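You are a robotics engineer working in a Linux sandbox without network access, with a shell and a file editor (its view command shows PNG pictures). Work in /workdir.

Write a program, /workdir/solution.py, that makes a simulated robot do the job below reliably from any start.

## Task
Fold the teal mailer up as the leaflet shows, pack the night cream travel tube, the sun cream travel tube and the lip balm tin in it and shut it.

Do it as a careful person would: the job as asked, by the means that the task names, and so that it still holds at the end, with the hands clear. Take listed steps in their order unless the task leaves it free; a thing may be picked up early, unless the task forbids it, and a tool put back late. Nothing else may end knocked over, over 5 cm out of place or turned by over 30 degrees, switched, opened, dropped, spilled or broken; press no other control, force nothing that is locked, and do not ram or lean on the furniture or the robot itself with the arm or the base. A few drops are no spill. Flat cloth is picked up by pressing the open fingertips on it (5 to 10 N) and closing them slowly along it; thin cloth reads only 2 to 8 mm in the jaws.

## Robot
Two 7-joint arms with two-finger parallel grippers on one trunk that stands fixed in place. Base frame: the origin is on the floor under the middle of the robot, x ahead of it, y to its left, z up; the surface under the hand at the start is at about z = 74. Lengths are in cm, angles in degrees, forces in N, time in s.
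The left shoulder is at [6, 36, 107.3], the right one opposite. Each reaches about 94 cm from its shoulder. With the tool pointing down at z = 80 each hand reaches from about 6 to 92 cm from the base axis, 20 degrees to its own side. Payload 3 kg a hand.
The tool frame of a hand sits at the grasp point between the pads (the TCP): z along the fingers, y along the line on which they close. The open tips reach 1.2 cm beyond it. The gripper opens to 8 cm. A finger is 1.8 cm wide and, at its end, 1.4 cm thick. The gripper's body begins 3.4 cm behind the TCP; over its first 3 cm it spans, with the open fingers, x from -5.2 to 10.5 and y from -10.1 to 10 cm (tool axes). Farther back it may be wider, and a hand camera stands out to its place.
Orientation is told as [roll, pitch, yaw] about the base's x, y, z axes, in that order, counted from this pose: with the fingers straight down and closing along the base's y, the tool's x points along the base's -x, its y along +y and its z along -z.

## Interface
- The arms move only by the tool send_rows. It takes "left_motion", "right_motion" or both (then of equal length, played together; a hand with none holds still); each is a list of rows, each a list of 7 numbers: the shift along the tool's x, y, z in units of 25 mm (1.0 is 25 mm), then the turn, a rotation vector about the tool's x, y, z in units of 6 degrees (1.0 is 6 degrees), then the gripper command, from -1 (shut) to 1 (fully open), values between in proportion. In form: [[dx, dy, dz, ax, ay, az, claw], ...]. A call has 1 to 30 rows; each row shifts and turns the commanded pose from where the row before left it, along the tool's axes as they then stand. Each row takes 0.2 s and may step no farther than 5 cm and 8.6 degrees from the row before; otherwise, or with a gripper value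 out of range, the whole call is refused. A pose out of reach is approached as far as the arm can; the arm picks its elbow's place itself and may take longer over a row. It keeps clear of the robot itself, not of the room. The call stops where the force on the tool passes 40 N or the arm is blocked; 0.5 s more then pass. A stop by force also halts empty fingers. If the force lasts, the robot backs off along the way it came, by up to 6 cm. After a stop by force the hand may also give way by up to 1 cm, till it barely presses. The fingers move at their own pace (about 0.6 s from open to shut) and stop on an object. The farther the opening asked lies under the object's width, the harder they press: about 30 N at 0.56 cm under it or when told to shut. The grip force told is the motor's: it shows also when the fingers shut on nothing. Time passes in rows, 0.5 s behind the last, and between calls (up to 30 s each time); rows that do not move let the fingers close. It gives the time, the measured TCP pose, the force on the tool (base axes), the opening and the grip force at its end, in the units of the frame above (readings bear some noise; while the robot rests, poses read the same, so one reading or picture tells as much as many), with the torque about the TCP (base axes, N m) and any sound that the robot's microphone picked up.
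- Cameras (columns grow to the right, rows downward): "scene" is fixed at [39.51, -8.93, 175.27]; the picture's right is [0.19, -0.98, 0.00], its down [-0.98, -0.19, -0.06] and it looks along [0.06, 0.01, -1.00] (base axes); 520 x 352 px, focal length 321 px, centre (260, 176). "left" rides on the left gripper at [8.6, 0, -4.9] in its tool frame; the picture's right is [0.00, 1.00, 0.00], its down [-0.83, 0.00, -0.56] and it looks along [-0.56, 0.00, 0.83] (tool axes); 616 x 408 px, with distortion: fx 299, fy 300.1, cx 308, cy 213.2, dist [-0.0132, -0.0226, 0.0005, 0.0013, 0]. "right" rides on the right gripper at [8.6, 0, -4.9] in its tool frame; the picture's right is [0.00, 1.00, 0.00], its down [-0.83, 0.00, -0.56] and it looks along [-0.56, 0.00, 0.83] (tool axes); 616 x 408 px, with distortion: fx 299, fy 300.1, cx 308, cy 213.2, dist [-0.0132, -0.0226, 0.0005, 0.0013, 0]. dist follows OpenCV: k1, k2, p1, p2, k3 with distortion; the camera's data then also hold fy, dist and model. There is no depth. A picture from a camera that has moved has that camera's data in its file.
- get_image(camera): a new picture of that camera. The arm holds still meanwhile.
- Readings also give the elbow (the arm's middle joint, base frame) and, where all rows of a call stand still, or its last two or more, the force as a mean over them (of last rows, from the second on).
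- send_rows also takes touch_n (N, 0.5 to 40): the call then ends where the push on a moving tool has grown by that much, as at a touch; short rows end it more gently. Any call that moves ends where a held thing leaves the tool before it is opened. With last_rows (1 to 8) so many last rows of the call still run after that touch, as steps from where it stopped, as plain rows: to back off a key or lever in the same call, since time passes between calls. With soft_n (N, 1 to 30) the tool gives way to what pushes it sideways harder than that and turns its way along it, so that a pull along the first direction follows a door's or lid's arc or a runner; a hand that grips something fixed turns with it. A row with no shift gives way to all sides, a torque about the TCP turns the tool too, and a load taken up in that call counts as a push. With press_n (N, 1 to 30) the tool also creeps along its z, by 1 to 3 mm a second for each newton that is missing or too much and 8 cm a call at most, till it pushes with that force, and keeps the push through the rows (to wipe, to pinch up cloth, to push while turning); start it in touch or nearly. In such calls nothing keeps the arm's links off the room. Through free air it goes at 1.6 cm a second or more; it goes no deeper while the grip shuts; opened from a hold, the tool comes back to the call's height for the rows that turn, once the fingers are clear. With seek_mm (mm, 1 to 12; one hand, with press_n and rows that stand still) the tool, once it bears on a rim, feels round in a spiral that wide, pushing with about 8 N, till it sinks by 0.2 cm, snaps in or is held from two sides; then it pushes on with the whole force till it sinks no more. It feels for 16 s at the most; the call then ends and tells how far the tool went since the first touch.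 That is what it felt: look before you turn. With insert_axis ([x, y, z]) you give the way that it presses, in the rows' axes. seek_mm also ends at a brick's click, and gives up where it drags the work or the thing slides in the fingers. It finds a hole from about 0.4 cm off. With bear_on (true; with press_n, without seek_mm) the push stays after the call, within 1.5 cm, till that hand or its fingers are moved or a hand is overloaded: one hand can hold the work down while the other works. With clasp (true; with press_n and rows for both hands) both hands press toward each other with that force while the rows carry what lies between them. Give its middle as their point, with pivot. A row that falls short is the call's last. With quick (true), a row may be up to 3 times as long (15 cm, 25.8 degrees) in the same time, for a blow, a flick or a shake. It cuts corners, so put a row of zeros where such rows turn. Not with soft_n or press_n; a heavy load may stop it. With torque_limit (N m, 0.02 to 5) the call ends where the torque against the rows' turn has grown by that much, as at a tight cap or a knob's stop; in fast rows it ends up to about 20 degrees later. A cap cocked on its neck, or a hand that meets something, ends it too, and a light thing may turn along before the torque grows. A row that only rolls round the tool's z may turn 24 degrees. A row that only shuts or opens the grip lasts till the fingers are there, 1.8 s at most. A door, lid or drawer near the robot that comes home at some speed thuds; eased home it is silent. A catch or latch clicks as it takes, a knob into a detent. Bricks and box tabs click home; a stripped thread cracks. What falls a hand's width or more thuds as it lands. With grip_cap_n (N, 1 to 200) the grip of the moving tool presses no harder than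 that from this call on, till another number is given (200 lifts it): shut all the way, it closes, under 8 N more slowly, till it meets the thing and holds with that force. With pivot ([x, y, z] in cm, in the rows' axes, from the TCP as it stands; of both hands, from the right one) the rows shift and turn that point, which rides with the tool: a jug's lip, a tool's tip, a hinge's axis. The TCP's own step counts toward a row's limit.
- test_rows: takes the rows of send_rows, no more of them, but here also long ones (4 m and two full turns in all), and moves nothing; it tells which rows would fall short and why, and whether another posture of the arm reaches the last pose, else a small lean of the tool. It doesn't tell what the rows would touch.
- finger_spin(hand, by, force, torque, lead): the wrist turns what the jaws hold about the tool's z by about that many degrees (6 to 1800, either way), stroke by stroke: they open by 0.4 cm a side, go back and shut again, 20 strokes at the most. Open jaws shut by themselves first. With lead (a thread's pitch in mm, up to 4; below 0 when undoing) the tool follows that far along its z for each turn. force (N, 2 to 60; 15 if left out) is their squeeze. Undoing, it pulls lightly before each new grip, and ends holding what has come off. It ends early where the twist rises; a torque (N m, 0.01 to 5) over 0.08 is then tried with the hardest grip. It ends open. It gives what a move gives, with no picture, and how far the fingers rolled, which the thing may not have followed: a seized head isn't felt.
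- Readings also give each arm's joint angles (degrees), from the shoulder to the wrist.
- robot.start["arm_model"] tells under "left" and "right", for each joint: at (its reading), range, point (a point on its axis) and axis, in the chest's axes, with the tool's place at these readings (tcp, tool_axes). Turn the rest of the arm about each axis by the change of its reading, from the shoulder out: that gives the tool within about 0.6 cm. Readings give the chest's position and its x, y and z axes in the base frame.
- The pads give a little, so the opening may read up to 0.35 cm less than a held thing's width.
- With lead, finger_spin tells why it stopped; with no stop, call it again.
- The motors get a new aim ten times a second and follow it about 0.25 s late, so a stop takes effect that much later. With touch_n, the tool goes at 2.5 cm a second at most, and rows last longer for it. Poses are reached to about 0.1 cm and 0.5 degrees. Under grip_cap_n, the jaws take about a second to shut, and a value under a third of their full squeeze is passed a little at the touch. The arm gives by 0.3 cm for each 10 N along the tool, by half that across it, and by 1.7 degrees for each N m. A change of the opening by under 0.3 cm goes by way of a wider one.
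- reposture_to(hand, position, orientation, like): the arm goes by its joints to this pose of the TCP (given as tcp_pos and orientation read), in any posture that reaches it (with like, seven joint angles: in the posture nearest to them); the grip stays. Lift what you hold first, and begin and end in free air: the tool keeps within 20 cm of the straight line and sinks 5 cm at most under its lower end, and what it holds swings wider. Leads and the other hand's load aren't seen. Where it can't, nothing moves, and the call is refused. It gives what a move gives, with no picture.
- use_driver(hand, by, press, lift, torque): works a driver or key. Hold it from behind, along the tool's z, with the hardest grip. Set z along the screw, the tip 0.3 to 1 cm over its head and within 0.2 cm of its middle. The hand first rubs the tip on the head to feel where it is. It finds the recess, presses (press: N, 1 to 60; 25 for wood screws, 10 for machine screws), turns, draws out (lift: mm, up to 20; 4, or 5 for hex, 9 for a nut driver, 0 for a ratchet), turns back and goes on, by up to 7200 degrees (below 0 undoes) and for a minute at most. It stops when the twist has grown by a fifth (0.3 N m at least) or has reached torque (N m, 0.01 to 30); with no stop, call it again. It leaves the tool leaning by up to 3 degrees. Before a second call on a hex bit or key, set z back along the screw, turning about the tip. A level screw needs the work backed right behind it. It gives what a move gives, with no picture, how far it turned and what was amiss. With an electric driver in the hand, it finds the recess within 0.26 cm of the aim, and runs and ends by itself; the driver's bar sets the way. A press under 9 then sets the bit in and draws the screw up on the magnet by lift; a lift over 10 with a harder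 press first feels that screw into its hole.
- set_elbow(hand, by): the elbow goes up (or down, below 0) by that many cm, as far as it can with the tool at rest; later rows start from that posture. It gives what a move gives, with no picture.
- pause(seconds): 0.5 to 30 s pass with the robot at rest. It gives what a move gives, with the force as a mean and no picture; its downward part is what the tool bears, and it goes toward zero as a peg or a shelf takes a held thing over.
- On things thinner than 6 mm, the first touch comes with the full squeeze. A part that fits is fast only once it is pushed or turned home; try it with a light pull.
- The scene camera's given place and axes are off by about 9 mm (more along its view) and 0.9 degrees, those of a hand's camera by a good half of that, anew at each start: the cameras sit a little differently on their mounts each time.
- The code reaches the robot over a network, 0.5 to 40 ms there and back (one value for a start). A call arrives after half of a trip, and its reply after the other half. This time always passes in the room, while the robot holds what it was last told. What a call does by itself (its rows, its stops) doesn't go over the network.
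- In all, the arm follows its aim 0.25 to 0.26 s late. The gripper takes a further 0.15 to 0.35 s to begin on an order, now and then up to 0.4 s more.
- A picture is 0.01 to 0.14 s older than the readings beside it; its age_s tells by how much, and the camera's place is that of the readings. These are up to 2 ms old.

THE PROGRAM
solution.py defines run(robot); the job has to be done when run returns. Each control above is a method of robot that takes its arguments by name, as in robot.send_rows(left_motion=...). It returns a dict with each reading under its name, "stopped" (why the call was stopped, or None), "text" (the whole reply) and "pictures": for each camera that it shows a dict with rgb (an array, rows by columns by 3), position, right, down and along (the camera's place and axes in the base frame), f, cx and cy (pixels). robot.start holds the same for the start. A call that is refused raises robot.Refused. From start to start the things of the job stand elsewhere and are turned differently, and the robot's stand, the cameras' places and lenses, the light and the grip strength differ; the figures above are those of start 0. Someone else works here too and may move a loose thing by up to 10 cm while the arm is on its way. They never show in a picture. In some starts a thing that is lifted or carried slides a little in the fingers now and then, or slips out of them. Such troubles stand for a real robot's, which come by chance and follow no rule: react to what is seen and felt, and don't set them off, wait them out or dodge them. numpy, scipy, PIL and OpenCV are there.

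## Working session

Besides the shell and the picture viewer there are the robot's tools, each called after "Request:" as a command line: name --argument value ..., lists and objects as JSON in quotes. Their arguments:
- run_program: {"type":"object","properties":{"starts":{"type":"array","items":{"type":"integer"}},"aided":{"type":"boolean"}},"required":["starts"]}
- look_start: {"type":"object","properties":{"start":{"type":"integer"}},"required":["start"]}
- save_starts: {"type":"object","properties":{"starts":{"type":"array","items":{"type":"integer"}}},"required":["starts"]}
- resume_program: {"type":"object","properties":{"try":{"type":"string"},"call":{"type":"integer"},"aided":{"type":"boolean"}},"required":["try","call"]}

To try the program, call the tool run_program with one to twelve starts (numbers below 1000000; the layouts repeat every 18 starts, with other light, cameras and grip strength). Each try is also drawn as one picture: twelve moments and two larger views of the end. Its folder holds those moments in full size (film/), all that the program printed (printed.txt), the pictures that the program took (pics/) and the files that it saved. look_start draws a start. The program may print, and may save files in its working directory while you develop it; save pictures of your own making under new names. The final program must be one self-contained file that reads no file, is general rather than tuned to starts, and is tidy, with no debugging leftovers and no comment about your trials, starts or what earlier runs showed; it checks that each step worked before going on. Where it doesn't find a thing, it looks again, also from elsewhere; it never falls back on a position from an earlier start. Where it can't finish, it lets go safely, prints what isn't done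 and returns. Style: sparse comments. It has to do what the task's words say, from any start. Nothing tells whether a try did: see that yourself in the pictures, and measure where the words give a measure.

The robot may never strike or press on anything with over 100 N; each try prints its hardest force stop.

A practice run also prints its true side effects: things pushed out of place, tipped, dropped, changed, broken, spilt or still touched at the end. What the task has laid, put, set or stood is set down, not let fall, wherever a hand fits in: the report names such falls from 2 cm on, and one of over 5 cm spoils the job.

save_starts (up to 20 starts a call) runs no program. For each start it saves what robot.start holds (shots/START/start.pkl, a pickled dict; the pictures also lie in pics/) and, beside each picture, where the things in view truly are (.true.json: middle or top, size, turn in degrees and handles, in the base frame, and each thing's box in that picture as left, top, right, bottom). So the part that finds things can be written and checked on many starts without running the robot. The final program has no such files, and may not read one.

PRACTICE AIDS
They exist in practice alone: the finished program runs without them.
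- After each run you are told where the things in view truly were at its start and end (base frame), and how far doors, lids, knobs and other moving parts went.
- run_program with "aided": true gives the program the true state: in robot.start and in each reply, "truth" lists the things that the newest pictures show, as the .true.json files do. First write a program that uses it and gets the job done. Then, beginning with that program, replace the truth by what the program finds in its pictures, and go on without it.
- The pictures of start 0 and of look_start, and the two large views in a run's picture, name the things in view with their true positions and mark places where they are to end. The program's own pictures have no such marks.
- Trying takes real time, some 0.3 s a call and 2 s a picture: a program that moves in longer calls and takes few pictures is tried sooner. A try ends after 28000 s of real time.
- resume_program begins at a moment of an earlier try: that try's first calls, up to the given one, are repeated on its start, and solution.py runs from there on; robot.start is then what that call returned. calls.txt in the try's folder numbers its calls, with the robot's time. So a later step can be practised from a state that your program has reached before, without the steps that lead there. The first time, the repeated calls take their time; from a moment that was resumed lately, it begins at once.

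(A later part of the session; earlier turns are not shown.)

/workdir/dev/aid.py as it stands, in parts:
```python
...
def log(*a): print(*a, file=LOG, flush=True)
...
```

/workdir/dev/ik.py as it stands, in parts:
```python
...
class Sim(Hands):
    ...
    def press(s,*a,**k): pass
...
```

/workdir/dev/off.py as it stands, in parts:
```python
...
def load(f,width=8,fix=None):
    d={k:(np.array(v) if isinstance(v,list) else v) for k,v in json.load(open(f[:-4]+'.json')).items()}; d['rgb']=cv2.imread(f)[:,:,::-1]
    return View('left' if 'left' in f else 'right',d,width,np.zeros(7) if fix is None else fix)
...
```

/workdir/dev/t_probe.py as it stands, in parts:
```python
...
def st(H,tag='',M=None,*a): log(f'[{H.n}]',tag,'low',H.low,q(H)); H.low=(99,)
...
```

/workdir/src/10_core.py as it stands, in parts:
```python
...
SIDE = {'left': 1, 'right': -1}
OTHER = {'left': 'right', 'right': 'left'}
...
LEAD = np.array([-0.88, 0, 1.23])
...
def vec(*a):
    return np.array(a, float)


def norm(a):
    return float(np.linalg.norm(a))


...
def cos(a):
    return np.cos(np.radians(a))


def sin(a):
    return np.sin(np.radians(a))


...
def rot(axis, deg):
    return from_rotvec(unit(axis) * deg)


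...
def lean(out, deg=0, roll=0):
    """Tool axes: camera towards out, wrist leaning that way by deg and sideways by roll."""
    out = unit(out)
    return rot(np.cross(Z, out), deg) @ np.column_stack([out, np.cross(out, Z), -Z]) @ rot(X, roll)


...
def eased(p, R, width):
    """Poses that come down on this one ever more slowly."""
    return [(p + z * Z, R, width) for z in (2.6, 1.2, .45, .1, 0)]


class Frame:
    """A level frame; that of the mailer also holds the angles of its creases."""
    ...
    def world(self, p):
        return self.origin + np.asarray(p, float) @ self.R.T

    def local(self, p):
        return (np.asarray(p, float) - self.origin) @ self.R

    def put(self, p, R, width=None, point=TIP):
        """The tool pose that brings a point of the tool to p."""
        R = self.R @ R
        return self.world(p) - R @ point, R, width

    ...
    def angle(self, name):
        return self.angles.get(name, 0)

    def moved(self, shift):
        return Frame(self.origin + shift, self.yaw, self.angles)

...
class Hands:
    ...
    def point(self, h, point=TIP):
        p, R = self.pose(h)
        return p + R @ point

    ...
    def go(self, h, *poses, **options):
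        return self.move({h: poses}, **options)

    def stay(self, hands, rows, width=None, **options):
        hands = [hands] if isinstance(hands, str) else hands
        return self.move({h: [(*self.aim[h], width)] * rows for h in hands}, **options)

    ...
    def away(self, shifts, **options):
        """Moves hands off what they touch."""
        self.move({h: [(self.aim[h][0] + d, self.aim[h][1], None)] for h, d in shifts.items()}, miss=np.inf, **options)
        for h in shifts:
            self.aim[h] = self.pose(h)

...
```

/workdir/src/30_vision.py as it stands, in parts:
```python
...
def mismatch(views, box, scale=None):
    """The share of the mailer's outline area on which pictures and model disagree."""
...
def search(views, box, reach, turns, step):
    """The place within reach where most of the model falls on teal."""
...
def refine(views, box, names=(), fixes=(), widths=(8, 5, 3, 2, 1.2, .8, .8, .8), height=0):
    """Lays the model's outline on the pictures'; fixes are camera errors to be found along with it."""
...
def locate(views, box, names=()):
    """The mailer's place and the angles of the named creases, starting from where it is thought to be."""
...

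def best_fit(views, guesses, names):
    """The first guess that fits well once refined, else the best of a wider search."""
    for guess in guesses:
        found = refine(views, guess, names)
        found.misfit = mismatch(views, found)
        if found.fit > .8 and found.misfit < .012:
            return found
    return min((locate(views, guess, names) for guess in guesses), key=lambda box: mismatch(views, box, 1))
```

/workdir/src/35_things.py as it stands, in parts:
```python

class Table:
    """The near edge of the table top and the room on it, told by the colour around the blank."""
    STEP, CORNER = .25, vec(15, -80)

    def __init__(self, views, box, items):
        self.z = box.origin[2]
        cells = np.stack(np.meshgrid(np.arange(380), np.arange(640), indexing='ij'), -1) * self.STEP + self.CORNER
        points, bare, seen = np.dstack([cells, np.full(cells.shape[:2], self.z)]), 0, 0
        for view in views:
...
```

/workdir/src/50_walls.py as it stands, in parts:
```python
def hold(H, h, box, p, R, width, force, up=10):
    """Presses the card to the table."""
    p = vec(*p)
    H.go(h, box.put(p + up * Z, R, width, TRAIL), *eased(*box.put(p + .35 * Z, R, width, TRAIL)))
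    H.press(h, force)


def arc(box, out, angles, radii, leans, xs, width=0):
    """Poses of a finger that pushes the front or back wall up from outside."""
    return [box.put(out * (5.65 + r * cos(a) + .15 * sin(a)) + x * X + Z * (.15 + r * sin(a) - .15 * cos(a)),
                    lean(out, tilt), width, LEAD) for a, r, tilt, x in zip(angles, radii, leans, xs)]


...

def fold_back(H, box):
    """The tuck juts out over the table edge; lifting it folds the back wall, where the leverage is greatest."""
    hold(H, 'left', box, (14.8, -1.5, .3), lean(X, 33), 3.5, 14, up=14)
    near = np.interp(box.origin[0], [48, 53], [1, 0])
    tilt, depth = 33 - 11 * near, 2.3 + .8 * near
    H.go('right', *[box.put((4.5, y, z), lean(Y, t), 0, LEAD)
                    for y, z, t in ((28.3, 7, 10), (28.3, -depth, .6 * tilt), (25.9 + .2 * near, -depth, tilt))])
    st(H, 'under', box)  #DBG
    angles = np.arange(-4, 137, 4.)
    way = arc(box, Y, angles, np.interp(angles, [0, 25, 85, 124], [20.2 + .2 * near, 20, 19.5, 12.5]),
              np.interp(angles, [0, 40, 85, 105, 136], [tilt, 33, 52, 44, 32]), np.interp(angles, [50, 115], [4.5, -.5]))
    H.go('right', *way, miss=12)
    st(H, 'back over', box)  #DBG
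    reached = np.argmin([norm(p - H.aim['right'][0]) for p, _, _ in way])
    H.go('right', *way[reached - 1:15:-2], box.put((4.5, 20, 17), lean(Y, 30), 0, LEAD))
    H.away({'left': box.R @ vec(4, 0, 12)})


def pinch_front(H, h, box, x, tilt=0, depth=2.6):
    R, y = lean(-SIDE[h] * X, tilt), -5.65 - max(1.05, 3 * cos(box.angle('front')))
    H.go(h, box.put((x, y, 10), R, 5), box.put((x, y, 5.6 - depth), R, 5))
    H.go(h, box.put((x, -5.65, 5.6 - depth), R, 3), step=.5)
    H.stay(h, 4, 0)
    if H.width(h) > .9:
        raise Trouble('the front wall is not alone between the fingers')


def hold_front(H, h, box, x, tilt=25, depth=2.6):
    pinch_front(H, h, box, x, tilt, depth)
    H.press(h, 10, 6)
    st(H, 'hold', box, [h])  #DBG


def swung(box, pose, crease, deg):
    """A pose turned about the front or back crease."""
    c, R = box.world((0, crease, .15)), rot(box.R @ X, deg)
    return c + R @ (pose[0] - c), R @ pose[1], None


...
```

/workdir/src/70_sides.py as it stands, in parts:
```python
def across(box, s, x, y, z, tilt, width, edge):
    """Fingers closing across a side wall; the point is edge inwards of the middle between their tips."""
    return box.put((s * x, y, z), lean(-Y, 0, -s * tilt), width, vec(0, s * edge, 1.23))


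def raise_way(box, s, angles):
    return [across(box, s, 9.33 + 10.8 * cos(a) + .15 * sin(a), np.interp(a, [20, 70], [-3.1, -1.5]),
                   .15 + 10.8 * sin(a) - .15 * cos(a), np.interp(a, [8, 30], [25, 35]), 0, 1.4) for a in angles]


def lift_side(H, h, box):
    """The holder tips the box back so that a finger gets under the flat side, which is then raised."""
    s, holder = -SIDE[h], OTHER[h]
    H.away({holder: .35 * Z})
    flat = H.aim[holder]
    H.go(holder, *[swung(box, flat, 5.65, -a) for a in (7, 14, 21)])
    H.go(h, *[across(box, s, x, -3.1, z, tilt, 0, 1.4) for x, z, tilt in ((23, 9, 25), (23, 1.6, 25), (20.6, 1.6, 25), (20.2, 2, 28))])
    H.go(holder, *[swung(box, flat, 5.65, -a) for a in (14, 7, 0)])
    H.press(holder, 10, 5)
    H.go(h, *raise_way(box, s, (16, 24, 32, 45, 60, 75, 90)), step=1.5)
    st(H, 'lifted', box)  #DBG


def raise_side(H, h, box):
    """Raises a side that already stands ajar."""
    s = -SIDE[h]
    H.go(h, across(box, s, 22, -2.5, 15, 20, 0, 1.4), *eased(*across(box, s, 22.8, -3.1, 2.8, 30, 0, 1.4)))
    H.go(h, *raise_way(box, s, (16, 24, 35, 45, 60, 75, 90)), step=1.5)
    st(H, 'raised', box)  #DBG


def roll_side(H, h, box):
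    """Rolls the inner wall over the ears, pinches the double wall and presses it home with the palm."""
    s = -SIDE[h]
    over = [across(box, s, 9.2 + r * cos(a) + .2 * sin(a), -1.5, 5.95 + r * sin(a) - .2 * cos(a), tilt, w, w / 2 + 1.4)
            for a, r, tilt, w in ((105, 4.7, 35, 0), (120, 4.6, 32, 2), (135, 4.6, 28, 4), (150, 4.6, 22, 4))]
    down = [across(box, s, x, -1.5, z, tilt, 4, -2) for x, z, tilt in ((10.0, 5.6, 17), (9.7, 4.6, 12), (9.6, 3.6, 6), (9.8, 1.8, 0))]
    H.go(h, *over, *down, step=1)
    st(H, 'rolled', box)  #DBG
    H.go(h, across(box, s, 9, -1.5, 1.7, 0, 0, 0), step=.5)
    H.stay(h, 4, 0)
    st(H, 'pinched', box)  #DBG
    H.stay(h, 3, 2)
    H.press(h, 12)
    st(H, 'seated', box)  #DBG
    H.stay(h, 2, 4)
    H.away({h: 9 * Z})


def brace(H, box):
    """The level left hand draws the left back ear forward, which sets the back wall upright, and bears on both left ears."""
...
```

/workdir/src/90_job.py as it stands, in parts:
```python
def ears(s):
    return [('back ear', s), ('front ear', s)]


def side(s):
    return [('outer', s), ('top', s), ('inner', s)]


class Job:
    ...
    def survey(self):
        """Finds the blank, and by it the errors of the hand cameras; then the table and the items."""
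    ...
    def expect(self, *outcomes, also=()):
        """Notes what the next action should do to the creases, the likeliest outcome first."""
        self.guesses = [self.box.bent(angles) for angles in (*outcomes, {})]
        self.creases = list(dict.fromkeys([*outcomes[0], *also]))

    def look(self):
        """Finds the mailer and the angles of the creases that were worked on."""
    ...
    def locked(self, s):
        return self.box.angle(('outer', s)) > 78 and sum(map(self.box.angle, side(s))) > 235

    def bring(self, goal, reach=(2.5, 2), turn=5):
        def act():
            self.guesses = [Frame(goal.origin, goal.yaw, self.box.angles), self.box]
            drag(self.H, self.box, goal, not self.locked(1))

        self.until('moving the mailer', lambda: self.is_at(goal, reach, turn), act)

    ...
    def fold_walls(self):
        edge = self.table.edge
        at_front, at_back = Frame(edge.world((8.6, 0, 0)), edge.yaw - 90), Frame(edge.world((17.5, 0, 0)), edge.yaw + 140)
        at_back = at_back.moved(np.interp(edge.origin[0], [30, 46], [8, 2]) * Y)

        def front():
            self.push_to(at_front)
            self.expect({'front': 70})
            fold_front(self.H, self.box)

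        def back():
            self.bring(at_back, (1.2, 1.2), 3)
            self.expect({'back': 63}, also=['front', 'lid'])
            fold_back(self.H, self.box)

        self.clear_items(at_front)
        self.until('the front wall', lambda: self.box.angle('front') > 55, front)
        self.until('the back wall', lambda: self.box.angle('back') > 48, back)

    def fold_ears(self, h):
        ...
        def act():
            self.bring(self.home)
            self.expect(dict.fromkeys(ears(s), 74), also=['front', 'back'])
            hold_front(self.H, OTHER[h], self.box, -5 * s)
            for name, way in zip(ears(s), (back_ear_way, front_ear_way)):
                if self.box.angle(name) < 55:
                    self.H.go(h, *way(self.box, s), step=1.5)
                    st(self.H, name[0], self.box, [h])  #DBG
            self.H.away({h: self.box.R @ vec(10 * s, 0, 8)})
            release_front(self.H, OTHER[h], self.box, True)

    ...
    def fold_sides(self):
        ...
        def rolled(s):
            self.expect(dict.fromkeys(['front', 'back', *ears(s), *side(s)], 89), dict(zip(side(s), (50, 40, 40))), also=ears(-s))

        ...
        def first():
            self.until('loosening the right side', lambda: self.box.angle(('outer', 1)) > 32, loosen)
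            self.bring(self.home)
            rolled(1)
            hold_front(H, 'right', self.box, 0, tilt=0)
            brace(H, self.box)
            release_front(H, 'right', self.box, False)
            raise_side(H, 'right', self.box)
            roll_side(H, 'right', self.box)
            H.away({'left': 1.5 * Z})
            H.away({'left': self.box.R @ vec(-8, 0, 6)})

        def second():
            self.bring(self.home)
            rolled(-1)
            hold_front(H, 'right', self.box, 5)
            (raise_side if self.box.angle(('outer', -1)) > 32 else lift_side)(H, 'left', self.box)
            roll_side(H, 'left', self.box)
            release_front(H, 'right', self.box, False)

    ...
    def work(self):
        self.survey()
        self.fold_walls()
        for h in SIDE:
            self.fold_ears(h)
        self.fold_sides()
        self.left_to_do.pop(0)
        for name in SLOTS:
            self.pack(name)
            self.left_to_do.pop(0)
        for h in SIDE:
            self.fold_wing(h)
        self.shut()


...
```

```bash
cd /workdir && python3 - <<'E'
def sub(p,a,b):
    s=open(p).read(); assert s.count(a)==1,(p,a,s.count(a)); open(p,'w').write(s.replace(a,b))
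def between(p,a,b,new):
    s=open(p).read(); i=s.index(a); j=s.index(b,i) if b else len(s); open(p,'w').write(s[:i]+new+s[j:])
between('src/50_walls.py','def fold_back','def pinch_front','')
open('src/50_walls.py','a').write('''

def fold_back(H, box):
    """The left hand tips the blank forward so that a right finger gets under the tuck, which levers the back wall over."""
    angles = np.arange(max(box.angle('back') - 14, 6), 140, 4.)
    way = arc(box, Y, angles, np.interp(angles, [6, 25, 85, 125], [20.2, 20, 19.5, 17]),
              np.interp(angles, [6, 45, 85, 136], [30, 32, 32, 22]), np.interp(angles, [45, 115], [-3.5, 4]))
    p, R, _ = way[0]
    p = p + box.R @ Y * 3.2
    H.go('right', (p + 12 * Z, R, 0), (p, R, 0))
    if box.angle('back') < 15:
        pinch_front(H, 'left', box, -5, 22, 2.4)
        low, high = (swung(box, H.aim['left'], -5.65, a) for a in (16, 100 - box.angle('front')))
        H.go('left', (low[0] + .5 * Z, *low[1:]), (high[0] + 2.7 * Z, *high[1:]), turn=4)
        st(H, 'tipped', box)  #DBG
        H.go('right', way[0], step=1)
        H.go('left', (low[0] + .3 * Z, *low[1:]), turn=4)
        H.stay('left', 3, 4)
        H.away({'left': box.R @ vec(-2, -3, 10)})
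    hold(H, 'left', box, (-15, -1.5, .3), lean(-X, 33), 4.5, 14, up=14)
    st(H, 'under', box)  #DBG
    H.go('right', *way, miss=12)
    H.stay('right', 14)
    st(H, 'back over', box)  #DBG
    reached = np.argmin([norm(p - H.aim['right'][0]) for p, _, _ in way])
    H.go('right', *[pose for pose, a in zip(way, angles[:reached]) if a > 58][::-2], box.put((-2, 21, 19), lean(Y, 25), 0, LEAD))
    H.away({'left': box.R @ vec(-4, 0, 12)})
''')
between('src/70_sides.py','def lift_side',None,'''def lift_side(H, h, box):
    """The holder tips the box back so that a finger gets under the flat side, which is then raised."""
    s, holder = -SIDE[h], OTHER[h]
    H.away({holder: .35 * Z})
    flat = H.aim[holder]
    H.go(holder, *[swung(box, flat, 5.65, -a) for a in (7, 14, 20, 26)])
    st(H, 'tipped', box)  #DBG
    H.go(h, *[across(box, s, x, -3.1, z, tilt, 0, 1.4) for x, z, tilt in ((23, 9, 25), (23, 1.6, 25), (20.4, 1.6, 25), (19.9, 2, 28))])
    H.go(holder, *[swung(box, flat, 5.65, -a) for a in (20, 14, 7, 0)])
    H.press(holder, 10, 5)
    st(H, 'caught', box)  #DBG
    H.go(h, *raise_way(box, s, (16, 24, 32, 45, 60, 75, 90, 100)), step=1.5)
    st(H, 'lifted', box)  #DBG


def raise_side(H, h, box):
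    """Raises a side that already stands ajar."""
    s = -SIDE[h]
    H.go(h, across(box, s, 22, -2.5, 15, 20, 0, 1.4), *eased(*across(box, s, 22.8, -3.1, 2.8, 30, 0, 1.4)))
    H.go(h, *raise_way(box, s, (16, 24, 35, 45, 60, 75, 90)), step=1.5)
    st(H, 'raised', box)  #DBG


def roll_side(H, h, box):
    """Raises a side, rolls its inner wall over the ears, pinches the double wall and presses it home with the palm."""
    s, wall = -SIDE[h], box.angle(('outer', -SIDE[h]))
    if box.angle(('top', s)) + box.angle(('inner', s)) > 60:
        wall = min(wall, 62) - 6
        over = [across(box, s, 9.33 + r * cos(a) + .2 * sin(a), -1.5, .15 + r * sin(a) - .2 * cos(a), np.interp(a, [45, 88], [42, 17]), 4, -2)
                for a, r in ((wall + 15, 18), (wall, 9), (wall, 4.9), (60, 4.9), (75, 4.8), (88, 4.7))]
        H.go(h, *over[:2])
        over = over[2:]
    else:
        (raise_side if wall > 24 else lift_side)(H, h, box)
        over = [across(box, s, 9.2 + r * cos(a) + .2 * sin(a), -1.5, 5.95 + r * sin(a) - .2 * cos(a), tilt, w, w / 2 + 1.4)
                for a, r, tilt, w in ((105, 4.7, 35, 0), (120, 4.6, 32, 2), (135, 4.6, 28, 4), (150, 4.6, 22, 4))]
        over.append(across(box, s, 10, -1.5, 5.6, 17, 4, -2))
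    H.go(h, *over, *[across(box, s, x, -1.5, z, tilt, 4, -2) for x, z, tilt in ((9.7, 4.6, 12), (9.6, 3.6, 6), (9.8, 1.8, 0))], step=1)
    st(H, 'rolled', box)  #DBG
    H.go(h, across(box, s, 9, -1.5, 1.7, 0, 0, 0), step=.5)
    H.stay(h, 4, 0)
    st(H, 'pinched', box)  #DBG
    H.stay(h, 3, 2)
    H.press(h, 12)
    st(H, 'seated', box)  #DBG
    H.stay(h, 2, 4)
    H.away({h: 9 * Z})


def brace(H, box):
    """The level left hand draws the left back ear forward, which sets the back wall upright, and bears on both left ears."""
    corner, wall = vec(-.9, -3.4, 1.23), box.angle('back')
    first = 5.65 + 5.25 * cos(wall) - 2.2 * sin(wall)

    def pose(x, y, z):
        return box.put((-x, y, z), lean(X, -82) @ rot(Z, -np.interp(y, [3.4, 5], [0, 4])), 6.8, corner)

    H.go('left', box.put((-30, -6, 23), lean(-Y), 6.8), pose(17, first, 12), pose(14, first, 6.5), pose(8.1, first, 6.5))
    H.press('left', 6, 9)
    st(H, 'touch', box, ['left'], corner)  #DBG
    for y in np.linspace(first, 3.3, 2 + int(abs(first - 3.3)))[1:]:
        z = box.local(H.point('left', corner))[2]
        H.go('left', pose(8.1, y, z), step=.15, press_n=6, insert_axis=(-H.aim['left'][1][2]).tolist())
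    H.press('left', 16, 8)
    st(H, 'braced', box, ['left'], corner)  #DBG
''')
between('src/30_vision.py','def best_fit','class Table','''def best_fit(views, guesses, names):
    """The best of the guesses once refined; where none fits well, the best of a wider search."""
    found = min((refine(views, guess, names) for guess in guesses), key=lambda box: mismatch(views, box, 1))
    if found.fit < .8 or mismatch(views, found) > .012:
        found = min(found, locate(views, found, names), key=lambda box: mismatch(views, box, 1))
    found.misfit = mismatch(views, found)
    return found


''')
J='src/90_job.py'
sub(J,"""        at_front, at_back = Frame(edge.world((8.6, 0, 0)), edge.yaw - 90), Frame(edge.world((17.5, 0, 0)), edge.yaw + 140)
        at_back = at_back.moved(np.interp(edge.origin[0], [30, 46], [8, 2]) * Y)
""","""        at_front, at_back = Frame(edge.world((8.6, 0, 0)), edge.yaw - 90), Frame((min(edge.origin[0] + 14, 55), 2, self.z), -155)
""")
sub(J,"self.bring(at_back, (1.2, 1.2), 3)","self.bring(at_back, (1.5, 1.5), 4)")
sub(J,"self.expect({'back': 63}, also=['front', 'lid'])","self.expect({'back': 65}, also=['front', 'lid'])")
sub(J,"self.box.angle('back') > 48, back)","self.box.angle('back') > 52, back)")
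sub(J,"hold_front(self.H, OTHER[h], self.box, -5 * s)","hold_front(self.H, OTHER[h], self.box, -5.4 * s, 28)")
sub(J,"""        return self.box.angle(('outer', s)) > 78 and sum(map(self.box.angle, side(s))) > 235""",
"""        return min(map(self.box.angle, ('front', 'back', ('outer', s)))) > 78 and sum(map(self.box.angle, side(s))) > 235""")
sub(J,"dict(zip(side(s), (50, 40, 40)))","dict(zip(side(s), (48, 39, 62)))")
sub(J,"""            raise_side(H, 'right', self.box)
""","")
sub(J,"""            (raise_side if self.box.angle(('outer', -1)) > 32 else lift_side)(H, 'left', self.box)
""","")
sub(J,"self.box.angle(('outer', 1)) > 32, loosen","self.box.angle(('outer', 1)) > 28, loosen")
sub(J,"""        self.survey()
        self.fold_walls()""","""        self.survey()
        self.fold_walls()""")
open('dev/common.py','a').write('''
def resumed(robot,run,n,packed=()):
    import pickle,types
    S=pickle.load(open(f'/workdir/runs/{run}/state.pkl','rb')); J=Job(robot); J.H.n=n
    for h in SIDE: J.fixes[h][:]=S['fixes'][h]
    L=[l for l in S['looks'] if l['n']<=n][-1]; J.z=S['z']; J.box=Frame(L['origin'],L['yaw'],L['angles']); J.box.fit=1
    J.items={k:Frame(*v) for k,v in S['items'].items()}; J.packed=set(packed); J.table=types.SimpleNamespace(edge=Frame(S['edge'],0))
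    J.home=Frame((max(54,S['edge'][0]+9),0,J.z),-90); J.survey=lambda:None; J.clear_items=lambda g:None
    return J
def finish(J,f=None):
    try: (f or J.work)(); log('DONE t=%.0f'%J.H.read['time_s'])
    except (GiveUp,Trouble) as e: log('GIVE UP',e)
''')
E
cat > dev/t.py <<'E'
def run(robot):
    J=resumed(robot,'053_start2',66); finish(J,J.fold_walls)
E
dev/b
```

```text
Traceback (most recent call last):
  File "<stdin>", line 100, in <module>
  File "<stdin>", line 4, in between
ValueError: substring not found
```

Request:
resume_program --try "053_start2" --call 66 --aided true

```text
start 2: the program crashed; ended at 117 s after 0 calls; force stops 1, the hardest at 40 N; side effects: none; picture: runs/055_start2/film.png
truly, at the start (base frame, cm): teal mailer middle [56.7, -0.3, 74.1], turned -131.0 degrees; night cream travel tube middle [56.6, 28.2, 74.8], turned -70.0 degrees; teal mailer inside top [57.0, -0.6, 74.3], turned -131.0 degrees; sun cream travel tube middle [51.0, -27.1, 74.8], turned -108.0 degrees; lip balm tin middle [76.7, -36.7, 74.9], turned 120.0 degrees; teal mailer right inner wall middle [44.7, -14.0, 74.1], turned to 0.0 degrees (shut 90.0, open 0.0); teal mailer right back ear middle [55.4, -14.4, 74.1], turned to 0.0 degrees (shut 90.0, open 0.0); teal mailer right wall top middle [46.7, -11.7, 74.1], turned to 0.0 degrees (shut 90.0, open 0.0); teal mailer right outer wall middle [48.8, -9.4, 74.1], turned to -0.0 degrees (shut 90.0, open 0.0); teal mailer right lid wing middle [62.6, -19.1, 74.1], turned to 0.0 degrees (shut 90.0, open 0.0); teal mailer left front ear middle [58.1, 13.7, 74.1], turned to -0.0 degrees (shut 90.0, open 0.0); teal mailer left outer wall middle [64.7, 8.8, 74.1], turned to -0.0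 degrees (shut 90.0, open 0.0); teal mailer left wall top middle [66.8, 11.1, 74.1], turned to 0.0 degrees (shut 90.0, open 0.0); teal mailer left inner wall middle [68.8, 13.4, 74.1], turned to 0.0 degrees (shut 90.0, open 0.0); teal mailer right front ear middle [43.0, -3.5, 74.1], turned to -0.0 degrees (shut 90.0, open 0.0); teal mailer left back ear middle [70.5, 2.8, 74.1], turned to 0.0 degrees (shut 90.0, open 0.0)
truly, at the end (base frame, cm): teal mailer middle [50.0, 0.3, 74.1], turned -92.0 degrees; night cream travel tube middle [56.1, 37.0, 74.8], turned -90.0 degrees; teal mailer inside top [50.4, 0.3, 74.3], turned -92.0 degrees; sun cream travel tube middle [55.0, -37.1, 74.8], turned -91.0 degrees; lip balm tin middle [76.7, -36.7, 74.9], turned 120.0 degrees; teal mailer right inner wall middle [49.3, -17.9, 74.2], turned to -0.0 degrees (shut 90.0, open 0.0); teal mailer left inner wall middle [50.7, 18.5, 74.2], turned to 0.1 degrees (shut 90.0, open 0.0); teal mailer right wall top middle [49.4, -14.8, 74.2], turned to -0.0 degrees (shut 90.0, open 0.0); teal mailer left wall top middle [50.6, 15.5, 74.2], turned to -0.1 degrees (shut 90.0, open 0.0); teal mailer right outer wall middle [49.5, -11.8, 74.2], turned to 0.0 degrees (shut 90.0, open 0.0); teal mailer left outer wall middle [50.5, 12.4, 74.2], turned to 0.2 degrees (shut 90.0, open 0.0); teal mailer left front ear middle [42.2, 12.1, 74.2], turned to 0.0 degrees (shut 90.0, open 0.0); teal mailer right front ear middle [41.3, -10.8, 74.2], turned to 0.0 degrees (shut 90.0, open 0.0); teal mailer right back ear middle [57.8, -11.5, 74.2], turned to 0.9 degrees (shut 90.0, open 0.0); teal mailer left back ear middle [58.7, 11.5, 74.2], turned to 0.0 degrees (shut 90.0, open 0.0); teal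 mailer right lid wing middle [66.3, -10.5, 74.2], turned to 0.0 degrees (shut 90.0, open 0.0)
truly, parts that move: teal mailer right inner wall turns from 90 (shut) to 0 (open) degrees: 0 at the start, 0 to 0 on the way, -0 at the end; teal mailer right back ear turns from 90 (shut) to 0 (open) degrees: 0 at the start, 0 to 0.9 on the way, 0.9 at the end; teal mailer right wall top turns from 90 (shut) to 0 (open) degrees: 0 at the start, 0 to 0 on the way, -0 at the end; teal mailer right outer wall turns from 90 (shut) to 0 (open) degrees: -0 at the start, -0 to -0 on the way, 0 at the end; teal mailer right lid wing turns from 90 (shut) to 0 (open) degrees: 0 at the start, 0 to 0 on the way, 0 at the end; teal mailer left front ear turns from 90 (shut) to 0 (open) degrees: -0 at the start, -0 to -0 on the way, 0 at the end; teal mailer left outer wall turns from 90 (shut) to 0 (open) degrees: -0 at the start, -0 to 0.2 on the way, 0.2 at the end; teal mailer left wall top turns from 90 (shut) to 0 (open) degrees: 0 at the start, -0.1 to 0 on the way, -0.1 at the end
Traceback (most recent call last):
  File "solution.py", line 1421, in run
    J=resumed(robot,'053_start2',66); finish(J,J.fold_walls)
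      ^^^^^^^
NameError: name 'resumed' is not defined
```

```bash
cd /workdir; dev/L 055 '*'
```

```text
## 055_start2 66 116.9 s get_image
  File "solution.py", line 1421, in run
    J=resumed(robot,'053_start2',66); finish(J,J.fold_walls)
      ^^^^^^^
NameError: name 'resumed' is not defined
```

```bash
cd /workdir && cat > dev/ed.py <<'E'
def sub(p,a,b):
    p=f(p); s=open(p).read(); assert s.count(a)==1,(p,a,s.count(a)); open(p,'w').write(s.replace(a,b))
def span(p,a,b,new):
    p=f(p); s=open(p).read(); i=s.index(a); j=s.index(b,i) if b else len(s); open(p,'w').write(s[:i]+new+s[j:])
def f(p):
    import glob
    return glob.glob(f'/workdir/src/{p}*.py')[0] if '/' not in p else p
E
python3 - <<'E'
exec(open('dev/ed.py').read())
span('30','def best_fit',None,'''def best_fit(views, guesses, names):
    """The best of the guesses once refined; where none fits well, the best of a wider search."""
    found = min((refine(views, guess, names) for guess in guesses), key=lambda box: mismatch(views, box, 1))
    if found.fit < .8 or mismatch(views, found) > .012:
        found = min(found, locate(views, found, names), key=lambda box: mismatch(views, box, 1))
    found.misfit = mismatch(views, found)
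    return found
''')
J='90'
sub(J,"""        at_front, at_back = Frame(edge.world((8.6, 0, 0)), edge.yaw - 90), Frame(edge.world((17.5, 0, 0)), edge.yaw + 140)
        at_back = at_back.moved(np.interp(edge.origin[0], [30, 46], [8, 2]) * Y)
""","""        at_front, at_back = Frame(edge.world((8.6, 0, 0)), edge.yaw - 90), Frame((min(edge.origin[0] + 14, 55), 2, self.z), -155)
""")
sub(J,"self.bring(at_back, (1.2, 1.2), 3)","self.bring(at_back, (1.5, 1.5), 4)")
sub(J,"self.expect({'back': 63}, also=['front', 'lid'])","self.expect({'back': 65}, also=['front', 'lid'])")
sub(J,"self.box.angle('back') > 48, back)","self.box.angle('back') > 52, back)")
sub(J,"hold_front(self.H, OTHER[h], self.box, -5 * s)","hold_front(self.H, OTHER[h], self.box, -5.4 * s, 28)")
sub(J,"""        return self.box.angle(('outer', s)) > 78 and sum(map(self.box.angle, side(s))) > 235""",
"""        return min(map(self.box.angle, ('front', 'back', ('outer', s)))) > 78 and sum(map(self.box.angle, side(s))) > 235""")
sub(J,"dict(zip(side(s), (50, 40, 40)))","dict(zip(side(s), (48, 39, 62)))")
sub(J,"""            raise_side(H, 'right', self.box)
""","")
sub(J,"""            (raise_side if self.box.angle(('outer', -1)) > 32 else lift_side)(H, 'left', self.box)
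""","")
sub(J,"self.box.angle(('outer', 1)) > 32, loosen","self.box.angle(('outer', 1)) > 28, loosen")
open('dev/common.py','a').write('''
def resumed(robot,run,n,packed=(),look=True):
    import pickle,types
    S=pickle.load(open(f'/workdir/runs/{run}/state.pkl','rb')); J=Job(robot); J.H.n=n
    for h in SIDE: J.fixes[h][:]=S['fixes'][h]
    L=[l for l in S['looks'] if l['n']<=n][-1]; J.z=S['z']; J.box=Frame(L['origin'],L['yaw'],L['angles']); J.box.fit=1; J.creases=L['creases']
    J.items={k:Frame(*v) for k,v in S['items'].items()}; J.packed=set(packed); J.table=types.SimpleNamespace(edge=Frame(S['edge'],0))
    J.home=Frame((max(54,S['edge'][0]+9),0,J.z),-90); J.survey=lambda:None; J.clear_items=lambda g:None
    if look: J.look()
    return J
def finish(J,f=None):
    try: (f or J.work)(); log('DONE t=%.0f'%J.H.read['time_s'])
    except (GiveUp,Trouble) as e: log('GIVE UP',e)
''')
E
cat > dev/t.py <<'E'
def run(robot):
    J=resumed(robot,'053_start2',66); finish(J,J.fold_walls)
E
dev/b
```

```text
(no output)
```

Request:
resume_program --try "053_start2" --call 66 --aided true

```text
start 2: the program crashed; ended at 118 s after 3 calls; force stops 0; side effects: none; picture: runs/056_start2/film.png
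truly, at the start (base frame, cm): teal mailer middle [56.7, -0.3, 74.1], turned -131.0 degrees; night cream travel tube middle [56.6, 28.2, 74.8], turned -70.0 degrees; teal mailer inside top [57.0, -0.6, 74.3], turned -131.0 degrees; sun cream travel tube middle [51.0, -27.1, 74.8], turned -108.0 degrees; lip balm tin middle [76.7, -36.7, 74.9], turned 120.0 degrees; teal mailer right inner wall middle [44.7, -14.0, 74.1], turned to 0.0 degrees (shut 90.0, open 0.0); teal mailer right back ear middle [55.4, -14.4, 74.1], turned to 0.0 degrees (shut 90.0, open 0.0); teal mailer right wall top middle [46.7, -11.7, 74.1], turned to 0.0 degrees (shut 90.0, open 0.0); teal mailer right outer wall middle [48.8, -9.4, 74.1], turned to -0.0 degrees (shut 90.0, open 0.0); teal mailer right lid wing middle [62.6, -19.1, 74.1], turned to 0.0 degrees (shut 90.0, open 0.0); teal mailer left front ear middle [58.1, 13.7, 74.1], turned to -0.0 degrees (shut 90.0, open 0.0); teal mailer left outer wall middle [64.7, 8.8, 74.1], turned to -0.0 degrees (shut 90.0, open 0.0); teal mailer left wall top middle [66.8, 11.1, 74.1], turned to 0.0 degrees (shut 90.0, open 0.0); teal mailer left inner wall middle [68.8, 13.4, 74.1], turned to 0.0 degrees (shut 90.0, open 0.0); teal mailer right front ear middle [43.0, -3.5, 74.1], turned to -0.0 degrees (shut 90.0, open 0.0); teal mailer left back ear middle [70.5, 2.8, 74.1], turned to 0.0 degrees (shut 90.0, open 0.0)
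truly, at the end (base frame, cm): teal mailer middle [50.0, 0.3, 74.1], turned -92.0 degrees; night cream travel tube middle [56.1, 37.0, 74.8], turned -90.0 degrees; teal mailer inside top [50.4, 0.3, 74.3], turned -92.0 degrees; sun cream travel tube middle [55.0, -37.1, 74.8], turned -91.0 degrees; lip balm tin middle [76.7, -36.7, 74.9], turned 120.0 degrees; teal mailer right inner wall middle [49.3, -17.9, 74.2], turned to -0.0 degrees (shut 90.0, open 0.0); teal mailer left inner wall middle [50.7, 18.5, 74.2], turned to 0.1 degrees (shut 90.0, open 0.0); teal mailer left wall top middle [50.6, 15.5, 74.2], turned to -0.1 degrees (shut 90.0, open 0.0); teal mailer right wall top middle [49.4, -14.8, 74.2], turned to -0.0 degrees (shut 90.0, open 0.0); teal mailer left outer wall middle [50.5, 12.4, 74.2], turned to 0.2 degrees (shut 90.0, open 0.0); teal mailer left front ear middle [42.2, 12.1, 74.2], turned to 0.0 degrees (shut 90.0, open 0.0); teal mailer right outer wall middle [49.5, -11.8, 74.2], turned to 0.0 degrees (shut 90.0, open 0.0); teal mailer right front ear middle [41.3, -10.8, 74.2], turned to 0.0 degrees (shut 90.0, open 0.0); teal mailer right back ear middle [57.8, -11.5, 74.2], turned to 0.9 degrees (shut 90.0, open 0.0); teal mailer left back ear middle [58.7, 11.5, 74.2], turned to 0.0 degrees (shut 90.0, open 0.0); teal mailer right lid wing middle [66.3, -10.5, 74.2], turned to 0.0 degrees (shut 90.0, open 0.0)
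truly, parts that move: teal mailer right inner wall turns from 90 (shut) to 0 (open) degrees: 0 at the start, 0 to 0 on the way, -0 at the end; teal mailer right back ear turns from 90 (shut) to 0 (open) degrees: 0 at the start, 0 to 0.9 on the way, 0.9 at the end; teal mailer right wall top turns from 90 (shut) to 0 (open) degrees: 0 at the start, 0 to 0 on the way, -0 at the end; teal mailer right outer wall turns from 90 (shut) to 0 (open) degrees: -0 at the start, -0 to -0 on the way, 0 at the end; teal mailer right lid wing turns from 90 (shut) to 0 (open) degrees: 0 at the start, 0 to 0 on the way, 0 at the end; teal mailer left front ear turns from 90 (shut) to 0 (open) degrees: -0 at the start, -0 to -0 on the way, 0 at the end; teal mailer left outer wall turns from 90 (shut) to 0 (open) degrees: -0 at the start, -0 to 0.2 on the way, 0.2 at the end; teal mailer left wall top turns from 90 (shut) to 0 (open) degrees: 0 at the start, -0.1 to 0 on the way, -0.1 at the end
Traceback (most recent call last):
  File "solution.py", line 1430, in run
    J=resumed(robot,'053_start2',66); finish(J,J.fold_walls)
                                      ~~~~~~^^^^^^^^^^^^^^^^
  File "solution.py", line 1427, in finish
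    try: (f or J.work)(); log('DONE t=%.0f'%J.H.read['time_s'])
         ~~~~~~~~~~~~~^^
  File "solution.py", line 1184, in fold_walls
    self.until('the front wall', lambda: self.box.angle('front') > 55, front)
    ~~~~~~~~~~^^^^^^^^^^^^^^^^^^^^^^^^^^^^^^^^^^^^^^^^^^^^^^^^^^^^^^^^^^^^^^^
  File "solution.py", line 1074, in until
    act()
    ~~~^^
  File "solution.py", line 1174, in front
    self.push_to(at_front)
    ~~~~~~~~~~~~^^^^^^^^^^
  File "solution.py", line 1167, in push_to
    self.until('pushing the blank to the table edge', lambda: self.is_at(goal, (2.5, .6), 4), stroke, 16)
    ~~~~~~~~~~^^^^^^^^^^^^^^^^^^^^^^^^^^^^^^^^^^^^^^^^^^^^^^^^^^^^^^^^^^^^^^^^^^^^^^^^^^^^^^^^^^^^^^^^^^^
  File "solution.py", line 1074, in until
    act()
    ~~~^^
  File "solution.py", line 1162, in stroke
    to, places = plan_push(self.box, goal, self.table)
                 ~~~~~~~~~^^^^^^^^^^^^^^^^^^^^^^^^^^^^
  File "solution.py", line 623, in plan_push
    cost, places = push_places(box, centred(to, box.yaw + part), table)
                   ~~~~~~~~~~~^^^^^^^^^^^^^^^^^^^^^^^^^^^^^^^^^^^^^^^^^
  File "solution.py", line 590, in push_places
    rooms = [table.room(np.vstack(spots(between(box, goal, t), CORNERS))).min() for t in np.linspace(0, 1, 7)]
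             ^^^^^^^^^^
AttributeError: 'types.SimpleNamespace' object has no attribute 'room'
```

```bash
cd /workdir; dev/L 056 '*'
```

```text
## 056_start2 69 118.0 s get_image
[69] look [50. 0.3] -92.2 fit0.87 mis0.007 err[0. 0.] -0.2 F=16/nan
== the front wall t=118
== pushing the blank to the table edge t=118
                                      ~~~~~~^^^^^^^^^^^^^^^^
  File "solution.py", line 1427, in finish
    try: (f or J.work)(); log('DONE t=%.0f'%J.H.read['time_s'])
         ~~~~~~~~~~~~~^^
  File "solution.py", line 1184, in fold_walls
    self.until('the front wall', lambda: self.box.angle('front') > 55, front)
```

```bash
cd /workdir && echo > dev/t.py && dev/b
```

```text
(no output)
```

Request:
run_program --starts '[0,5]' --aided true

```text
start 0: the program ran to its end; ended at 319 s after 155 calls; force stops 0; side effects: none; picture: runs/057_start0/film.png
truly, at the start (base frame, cm): teal mailer middle [52.9, 2.0, 74.1], turned -128.0 degrees; night cream travel tube middle [56.4, 23.9, 74.8], turned -63.0 degrees; teal mailer inside top [53.2, 1.7, 74.3], turned -128.0 degrees; sun cream travel tube middle [41.7, -33.9, 74.8], turned -112.0 degrees; lip balm tin middle [53.5, -37.7, 74.9], turned 155.0 degrees; teal mailer right lid wing middle [59.7, -16.4, 74.1], turned to 0.0 degrees (shut 90.0, open 0.0); teal mailer tuck flap middle [72.1, -13.3, 74.1], turned to -0.0 degrees (shut 90.0, open 0.0); teal mailer right back ear middle [52.3, -12.2, 74.1], turned to 0.0 degrees (shut 90.0, open 0.0); teal mailer left wall top middle [62.3, 13.9, 74.1], turned to 0.0 degrees (shut 90.0, open 0.0); teal mailer left outer wall middle [60.4, 11.4, 74.1], turned to -0.0 degrees (shut 90.0, open 0.0); teal mailer left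 inner wall middle [64.2, 16.2, 74.1], turned to 0.0 degrees (shut 90.0, open 0.0); teal mailer left front ear middle [53.5, 16.1, 74.1], turned to -0.0 degrees (shut 90.0, open 0.0); teal mailer lid middle [65.9, -8.4, 74.1], turned to -0.0 degrees (shut 90.0, open 0.0); teal mailer left back ear middle [66.5, 5.8, 74.1], turned to 0.0 degrees (shut 90.0, open 0.0); teal mailer front wall middle [46.3, 7.2, 74.1], turned to 0.0 degrees (shut 90.0, open 0.0); teal mailer right inner wall middle [41.6, -12.3, 74.1], turned to 0.0 degrees (shut 90.0, open 0.0)
truly, at the end (base frame, cm): teal mailer middle [45.1, 2.3, 74.2], turned -154.0 degrees; night cream travel tube middle [55.8, 36.9, 74.8], turned -87.0 degrees; teal mailer inside top [45.3, 1.9, 74.3], turned -154.0 degrees; sun cream travel tube middle [45.8, -45.9, 74.8], turned -89.0 degrees; lip balm tin middle [53.5, -37.7, 74.9], turned 155.0 degrees; teal mailer left front ear middle [52.5, 13.3, 76.6], turned to 0.0 degrees (shut 90.0, open 0.0); teal mailer right lid wing middle [43.3, -17.2, 74.2], turned to 0.1 degrees (shut 90.0, open 0.0); teal mailer tuck flap middle [55.9, -19.7, 74.2], turned to 0.1 degrees (shut 90.0, open 0.0); teal mailer front wall middle [42.2, 8.3, 76.7], turned to 66.8 degrees (shut 90.0, open 0.0); teal mailer lid middle [52.4, -12.6, 74.2], turned to 0.1 degrees (shut 90.0, open 0.0); teal mailer right back ear middle [38.4, -10.2, 74.2], turned to 0.1 degrees (shut 90.0, open 0.0); teal mailer left outer wall middle [56.0, 7.6, 74.2], turned to -0.1 degrees (shut 90.0, open 0.0); teal mailer left wall top middle [58.8, 9.0, 74.2], turned to 0.7 degrees (shut 90.0, open 0.0); teal mailer back wall middle [48.8, -5.3, 74.2], turned to -0.0 degrees (shut 90.0, open 0.0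); teal mailer left inner wall middle [61.5, 10.3, 74.2], turned to -0.0 degrees (shut 90.0, open 0.0); teal mailer right front ear middle [31.9, 3.3, 76.6], turned to 0.0 degrees (shut 90.0, open 0.0)
truly, parts that move: teal mailer right lid wing turns from 90 (shut) to 0 (open) degrees: 0 at the start, 0 to 0.1 on the way, 0.1 at the end; teal mailer tuck flap turns from 90 (shut) to 0 (open) degrees: -0 at the start, -0 to 0.1 on the way, 0.1 at the end; teal mailer right back ear turns from 90 (shut) to 0 (open) degrees: 0 at the start, 0 to 0.1 on the way, 0.1 at the end; teal mailer left wall top turns from 90 (shut) to 0 (open) degrees: 0 at the start, 0 to 0.9 on the way, 0.7 at the end; teal mailer left outer wall turns from 90 (shut) to 0 (open) degrees: -0 at the start, -0.1 to 0.4 on the way, -0.1 at the end; teal mailer left inner wall turns from 90 (shut) to 0 (open) degrees: 0 at the start, 0 to 0 on the way, -0 at the end; teal mailer left front ear turns from 90 (shut) to 0 (open) degrees: -0 at the start, -0 to 0.1 on the way, 0 at the end; teal mailer lid turns from 90 (shut) to 0 (open) degrees: -0 at the start, -0 to 0.4 on the way, 0.1 at the end
Stopped: the back wall did not succeed. Not done: folding the mailer, packing the lip balm tin, packing the sun cream tube, packing the night cream tube, shutting the lid.

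start 5: the program ran to its end; ended at 403 s after 202 calls; force stops 0; side effects: none; picture: runs/057_start5/film.png
truly, at the start (base frame, cm): teal mailer middle [70.4, 3.2, 74.1], turned 89.0 degrees; night cream travel tube middle [55.3, 28.0, 74.8], turned -99.0 degrees; teal mailer inside top [70.0, 3.2, 74.3], turned 89.0 degrees; sun cream travel tube middle [64.5, -24.9, 74.8], turned -94.0 degrees; lip balm tin middle [58.6, -17.8, 74.9], turned 167.0 degrees; teal mailer right lid wing middle [53.8, 13.6, 74.1], turned to 0.0 degrees (shut 90.0, open 0.0); teal mailer right back ear middle [62.3, 14.8, 74.1], turned to 0.0 degrees (shut 90.0, open 0.0); teal mailer right inner wall middle [70.6, 21.4, 74.1], turned to 0.0 degrees (shut 90.0, open 0.0); teal mailer right wall top middle [70.6, 18.4, 74.1], turned to 0.0 degrees (shut 90.0, open 0.0); teal mailer right outer wall middle [70.5, 15.3, 74.1], turned to -0.0 degrees (shut 90.0, open 0.0); teal mailer left inner wall middle [70.2, -15.0, 74.1], turned to 0.0 degrees (shut 90.0, open 0.0); teal mailer lid middle [53.8, 3.4, 74.1], turned to -0.0 degrees (shut 90.0, open 0.0); teal mailer left wall top middle [70.3, -12.0, 74.1], turned to 0.0 degrees (shut 90.0, open 0.0); teal mailer tuck flap middle [45.9, 3.5, 74.1], turned to -0.0 degrees (shut 90.0, open 0.0); teal mailer back wall middle [62.0, 3.3, 74.1], turned to -0.0 degrees (shut 90.0, open 0.0); teal mailer left back ear middle [62.0, -8.2, 74.1], turned to 0.0 degrees (shut 90.0, open 0.0)
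truly, at the end (base frame, cm): teal mailer middle [55.7, 2.7, 74.2], turned -155.0 degrees; night cream travel tube middle [56.4, 36.9, 74.8], turned -90.0 degrees; teal mailer inside top [55.8, 2.4, 74.3], turned -155.0 degrees; sun cream travel tube middle [57.4, -36.9, 74.8], turned -91.0 degrees; lip balm tin middle [56.3, -46.1, 74.9], turned 167.0 degrees; teal mailer right lid wing middle [53.6, -16.8, 74.2], turned to 0.2 degrees (shut 90.0, open 0.0); teal mailer front wall middle [52.8, 8.8, 76.7], turned to 67.9 degrees (shut 90.0, open 0.0); teal mailer left front ear middle [63.2, 13.6, 76.6], turned to -0.5 degrees (shut 90.0, open 0.0); teal mailer right back ear middle [48.9, -9.7, 74.2], turned to 0.2 degrees (shut 90.0, open 0.0); teal mailer tuck flap middle [66.2, -19.4, 74.2], turned to -0.0 degrees (shut 90.0, open 0.0); teal mailer lid middle [62.8, -12.3, 74.2], turned to 0.3 degrees (shut 90.0, open 0.0); teal mailer right front ear middle [42.5, 3.8, 76.6], turned to -0.5 degrees (shut 90.0, open 0.0); teal mailer back wall middle [59.3, -4.9, 74.2], turned to -0.0 degrees (shut 90.0, open 0.0); teal mailer left outer wall middle [66.6, 7.9, 74.2], turned to -0.1 degrees (shut 90.0, open 0.0); teal mailer right inner wall middle [39.2, -5.1, 74.2], turned to 0.0 degrees (shut 90.0, open 0.0); teal mailer right wall top middle [42.0, -3.8, 74.2], turned to -0.0 degrees (shut 90.0, open 0.0)
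truly, parts that move: teal mailer right lid wing turns from 90 (shut) to 0 (open) degrees: 0 at the start, 0 to 0.2 on the way, 0.2 at the end; teal mailer right back ear turns from 90 (shut) to 0 (open) degrees: 0 at the start, 0 to 0.2 on the way, 0.2 at the end; teal mailer right inner wall turns from 90 (shut) to 0 (open) degrees: 0 at the start, 0 to 0 on the way, 0 at the end; teal mailer right wall top turns from 90 (shut) to 0 (open) degrees: 0 at the start, 0 to 0 on the way, -0 at the end; teal mailer right outer wall turns from 90 (shut) to 0 (open) degrees: -0 at the start, -0 to 0.2 on the way, 0.1 at the end; teal mailer left inner wall turns from 90 (shut) to 0 (open) degrees: 0 at the start, 0 to 0 on the way, -0 at the end; teal mailer lid turns from 90 (shut) to 0 (open) degrees: -0 at the start, -0 to 0.3 on the way, 0.3 at the end; teal mailer left wall top turns from 90 (shut) to 0 (open) degrees: 0 at the start, 0 to 0.8 on the way, 0.2 at the end
Stopped: the back wall did not succeed. Not done: folding the mailer, packing the lip balm tin, packing the sun cream tube, packing the night cream tube, shutting the lid.
```

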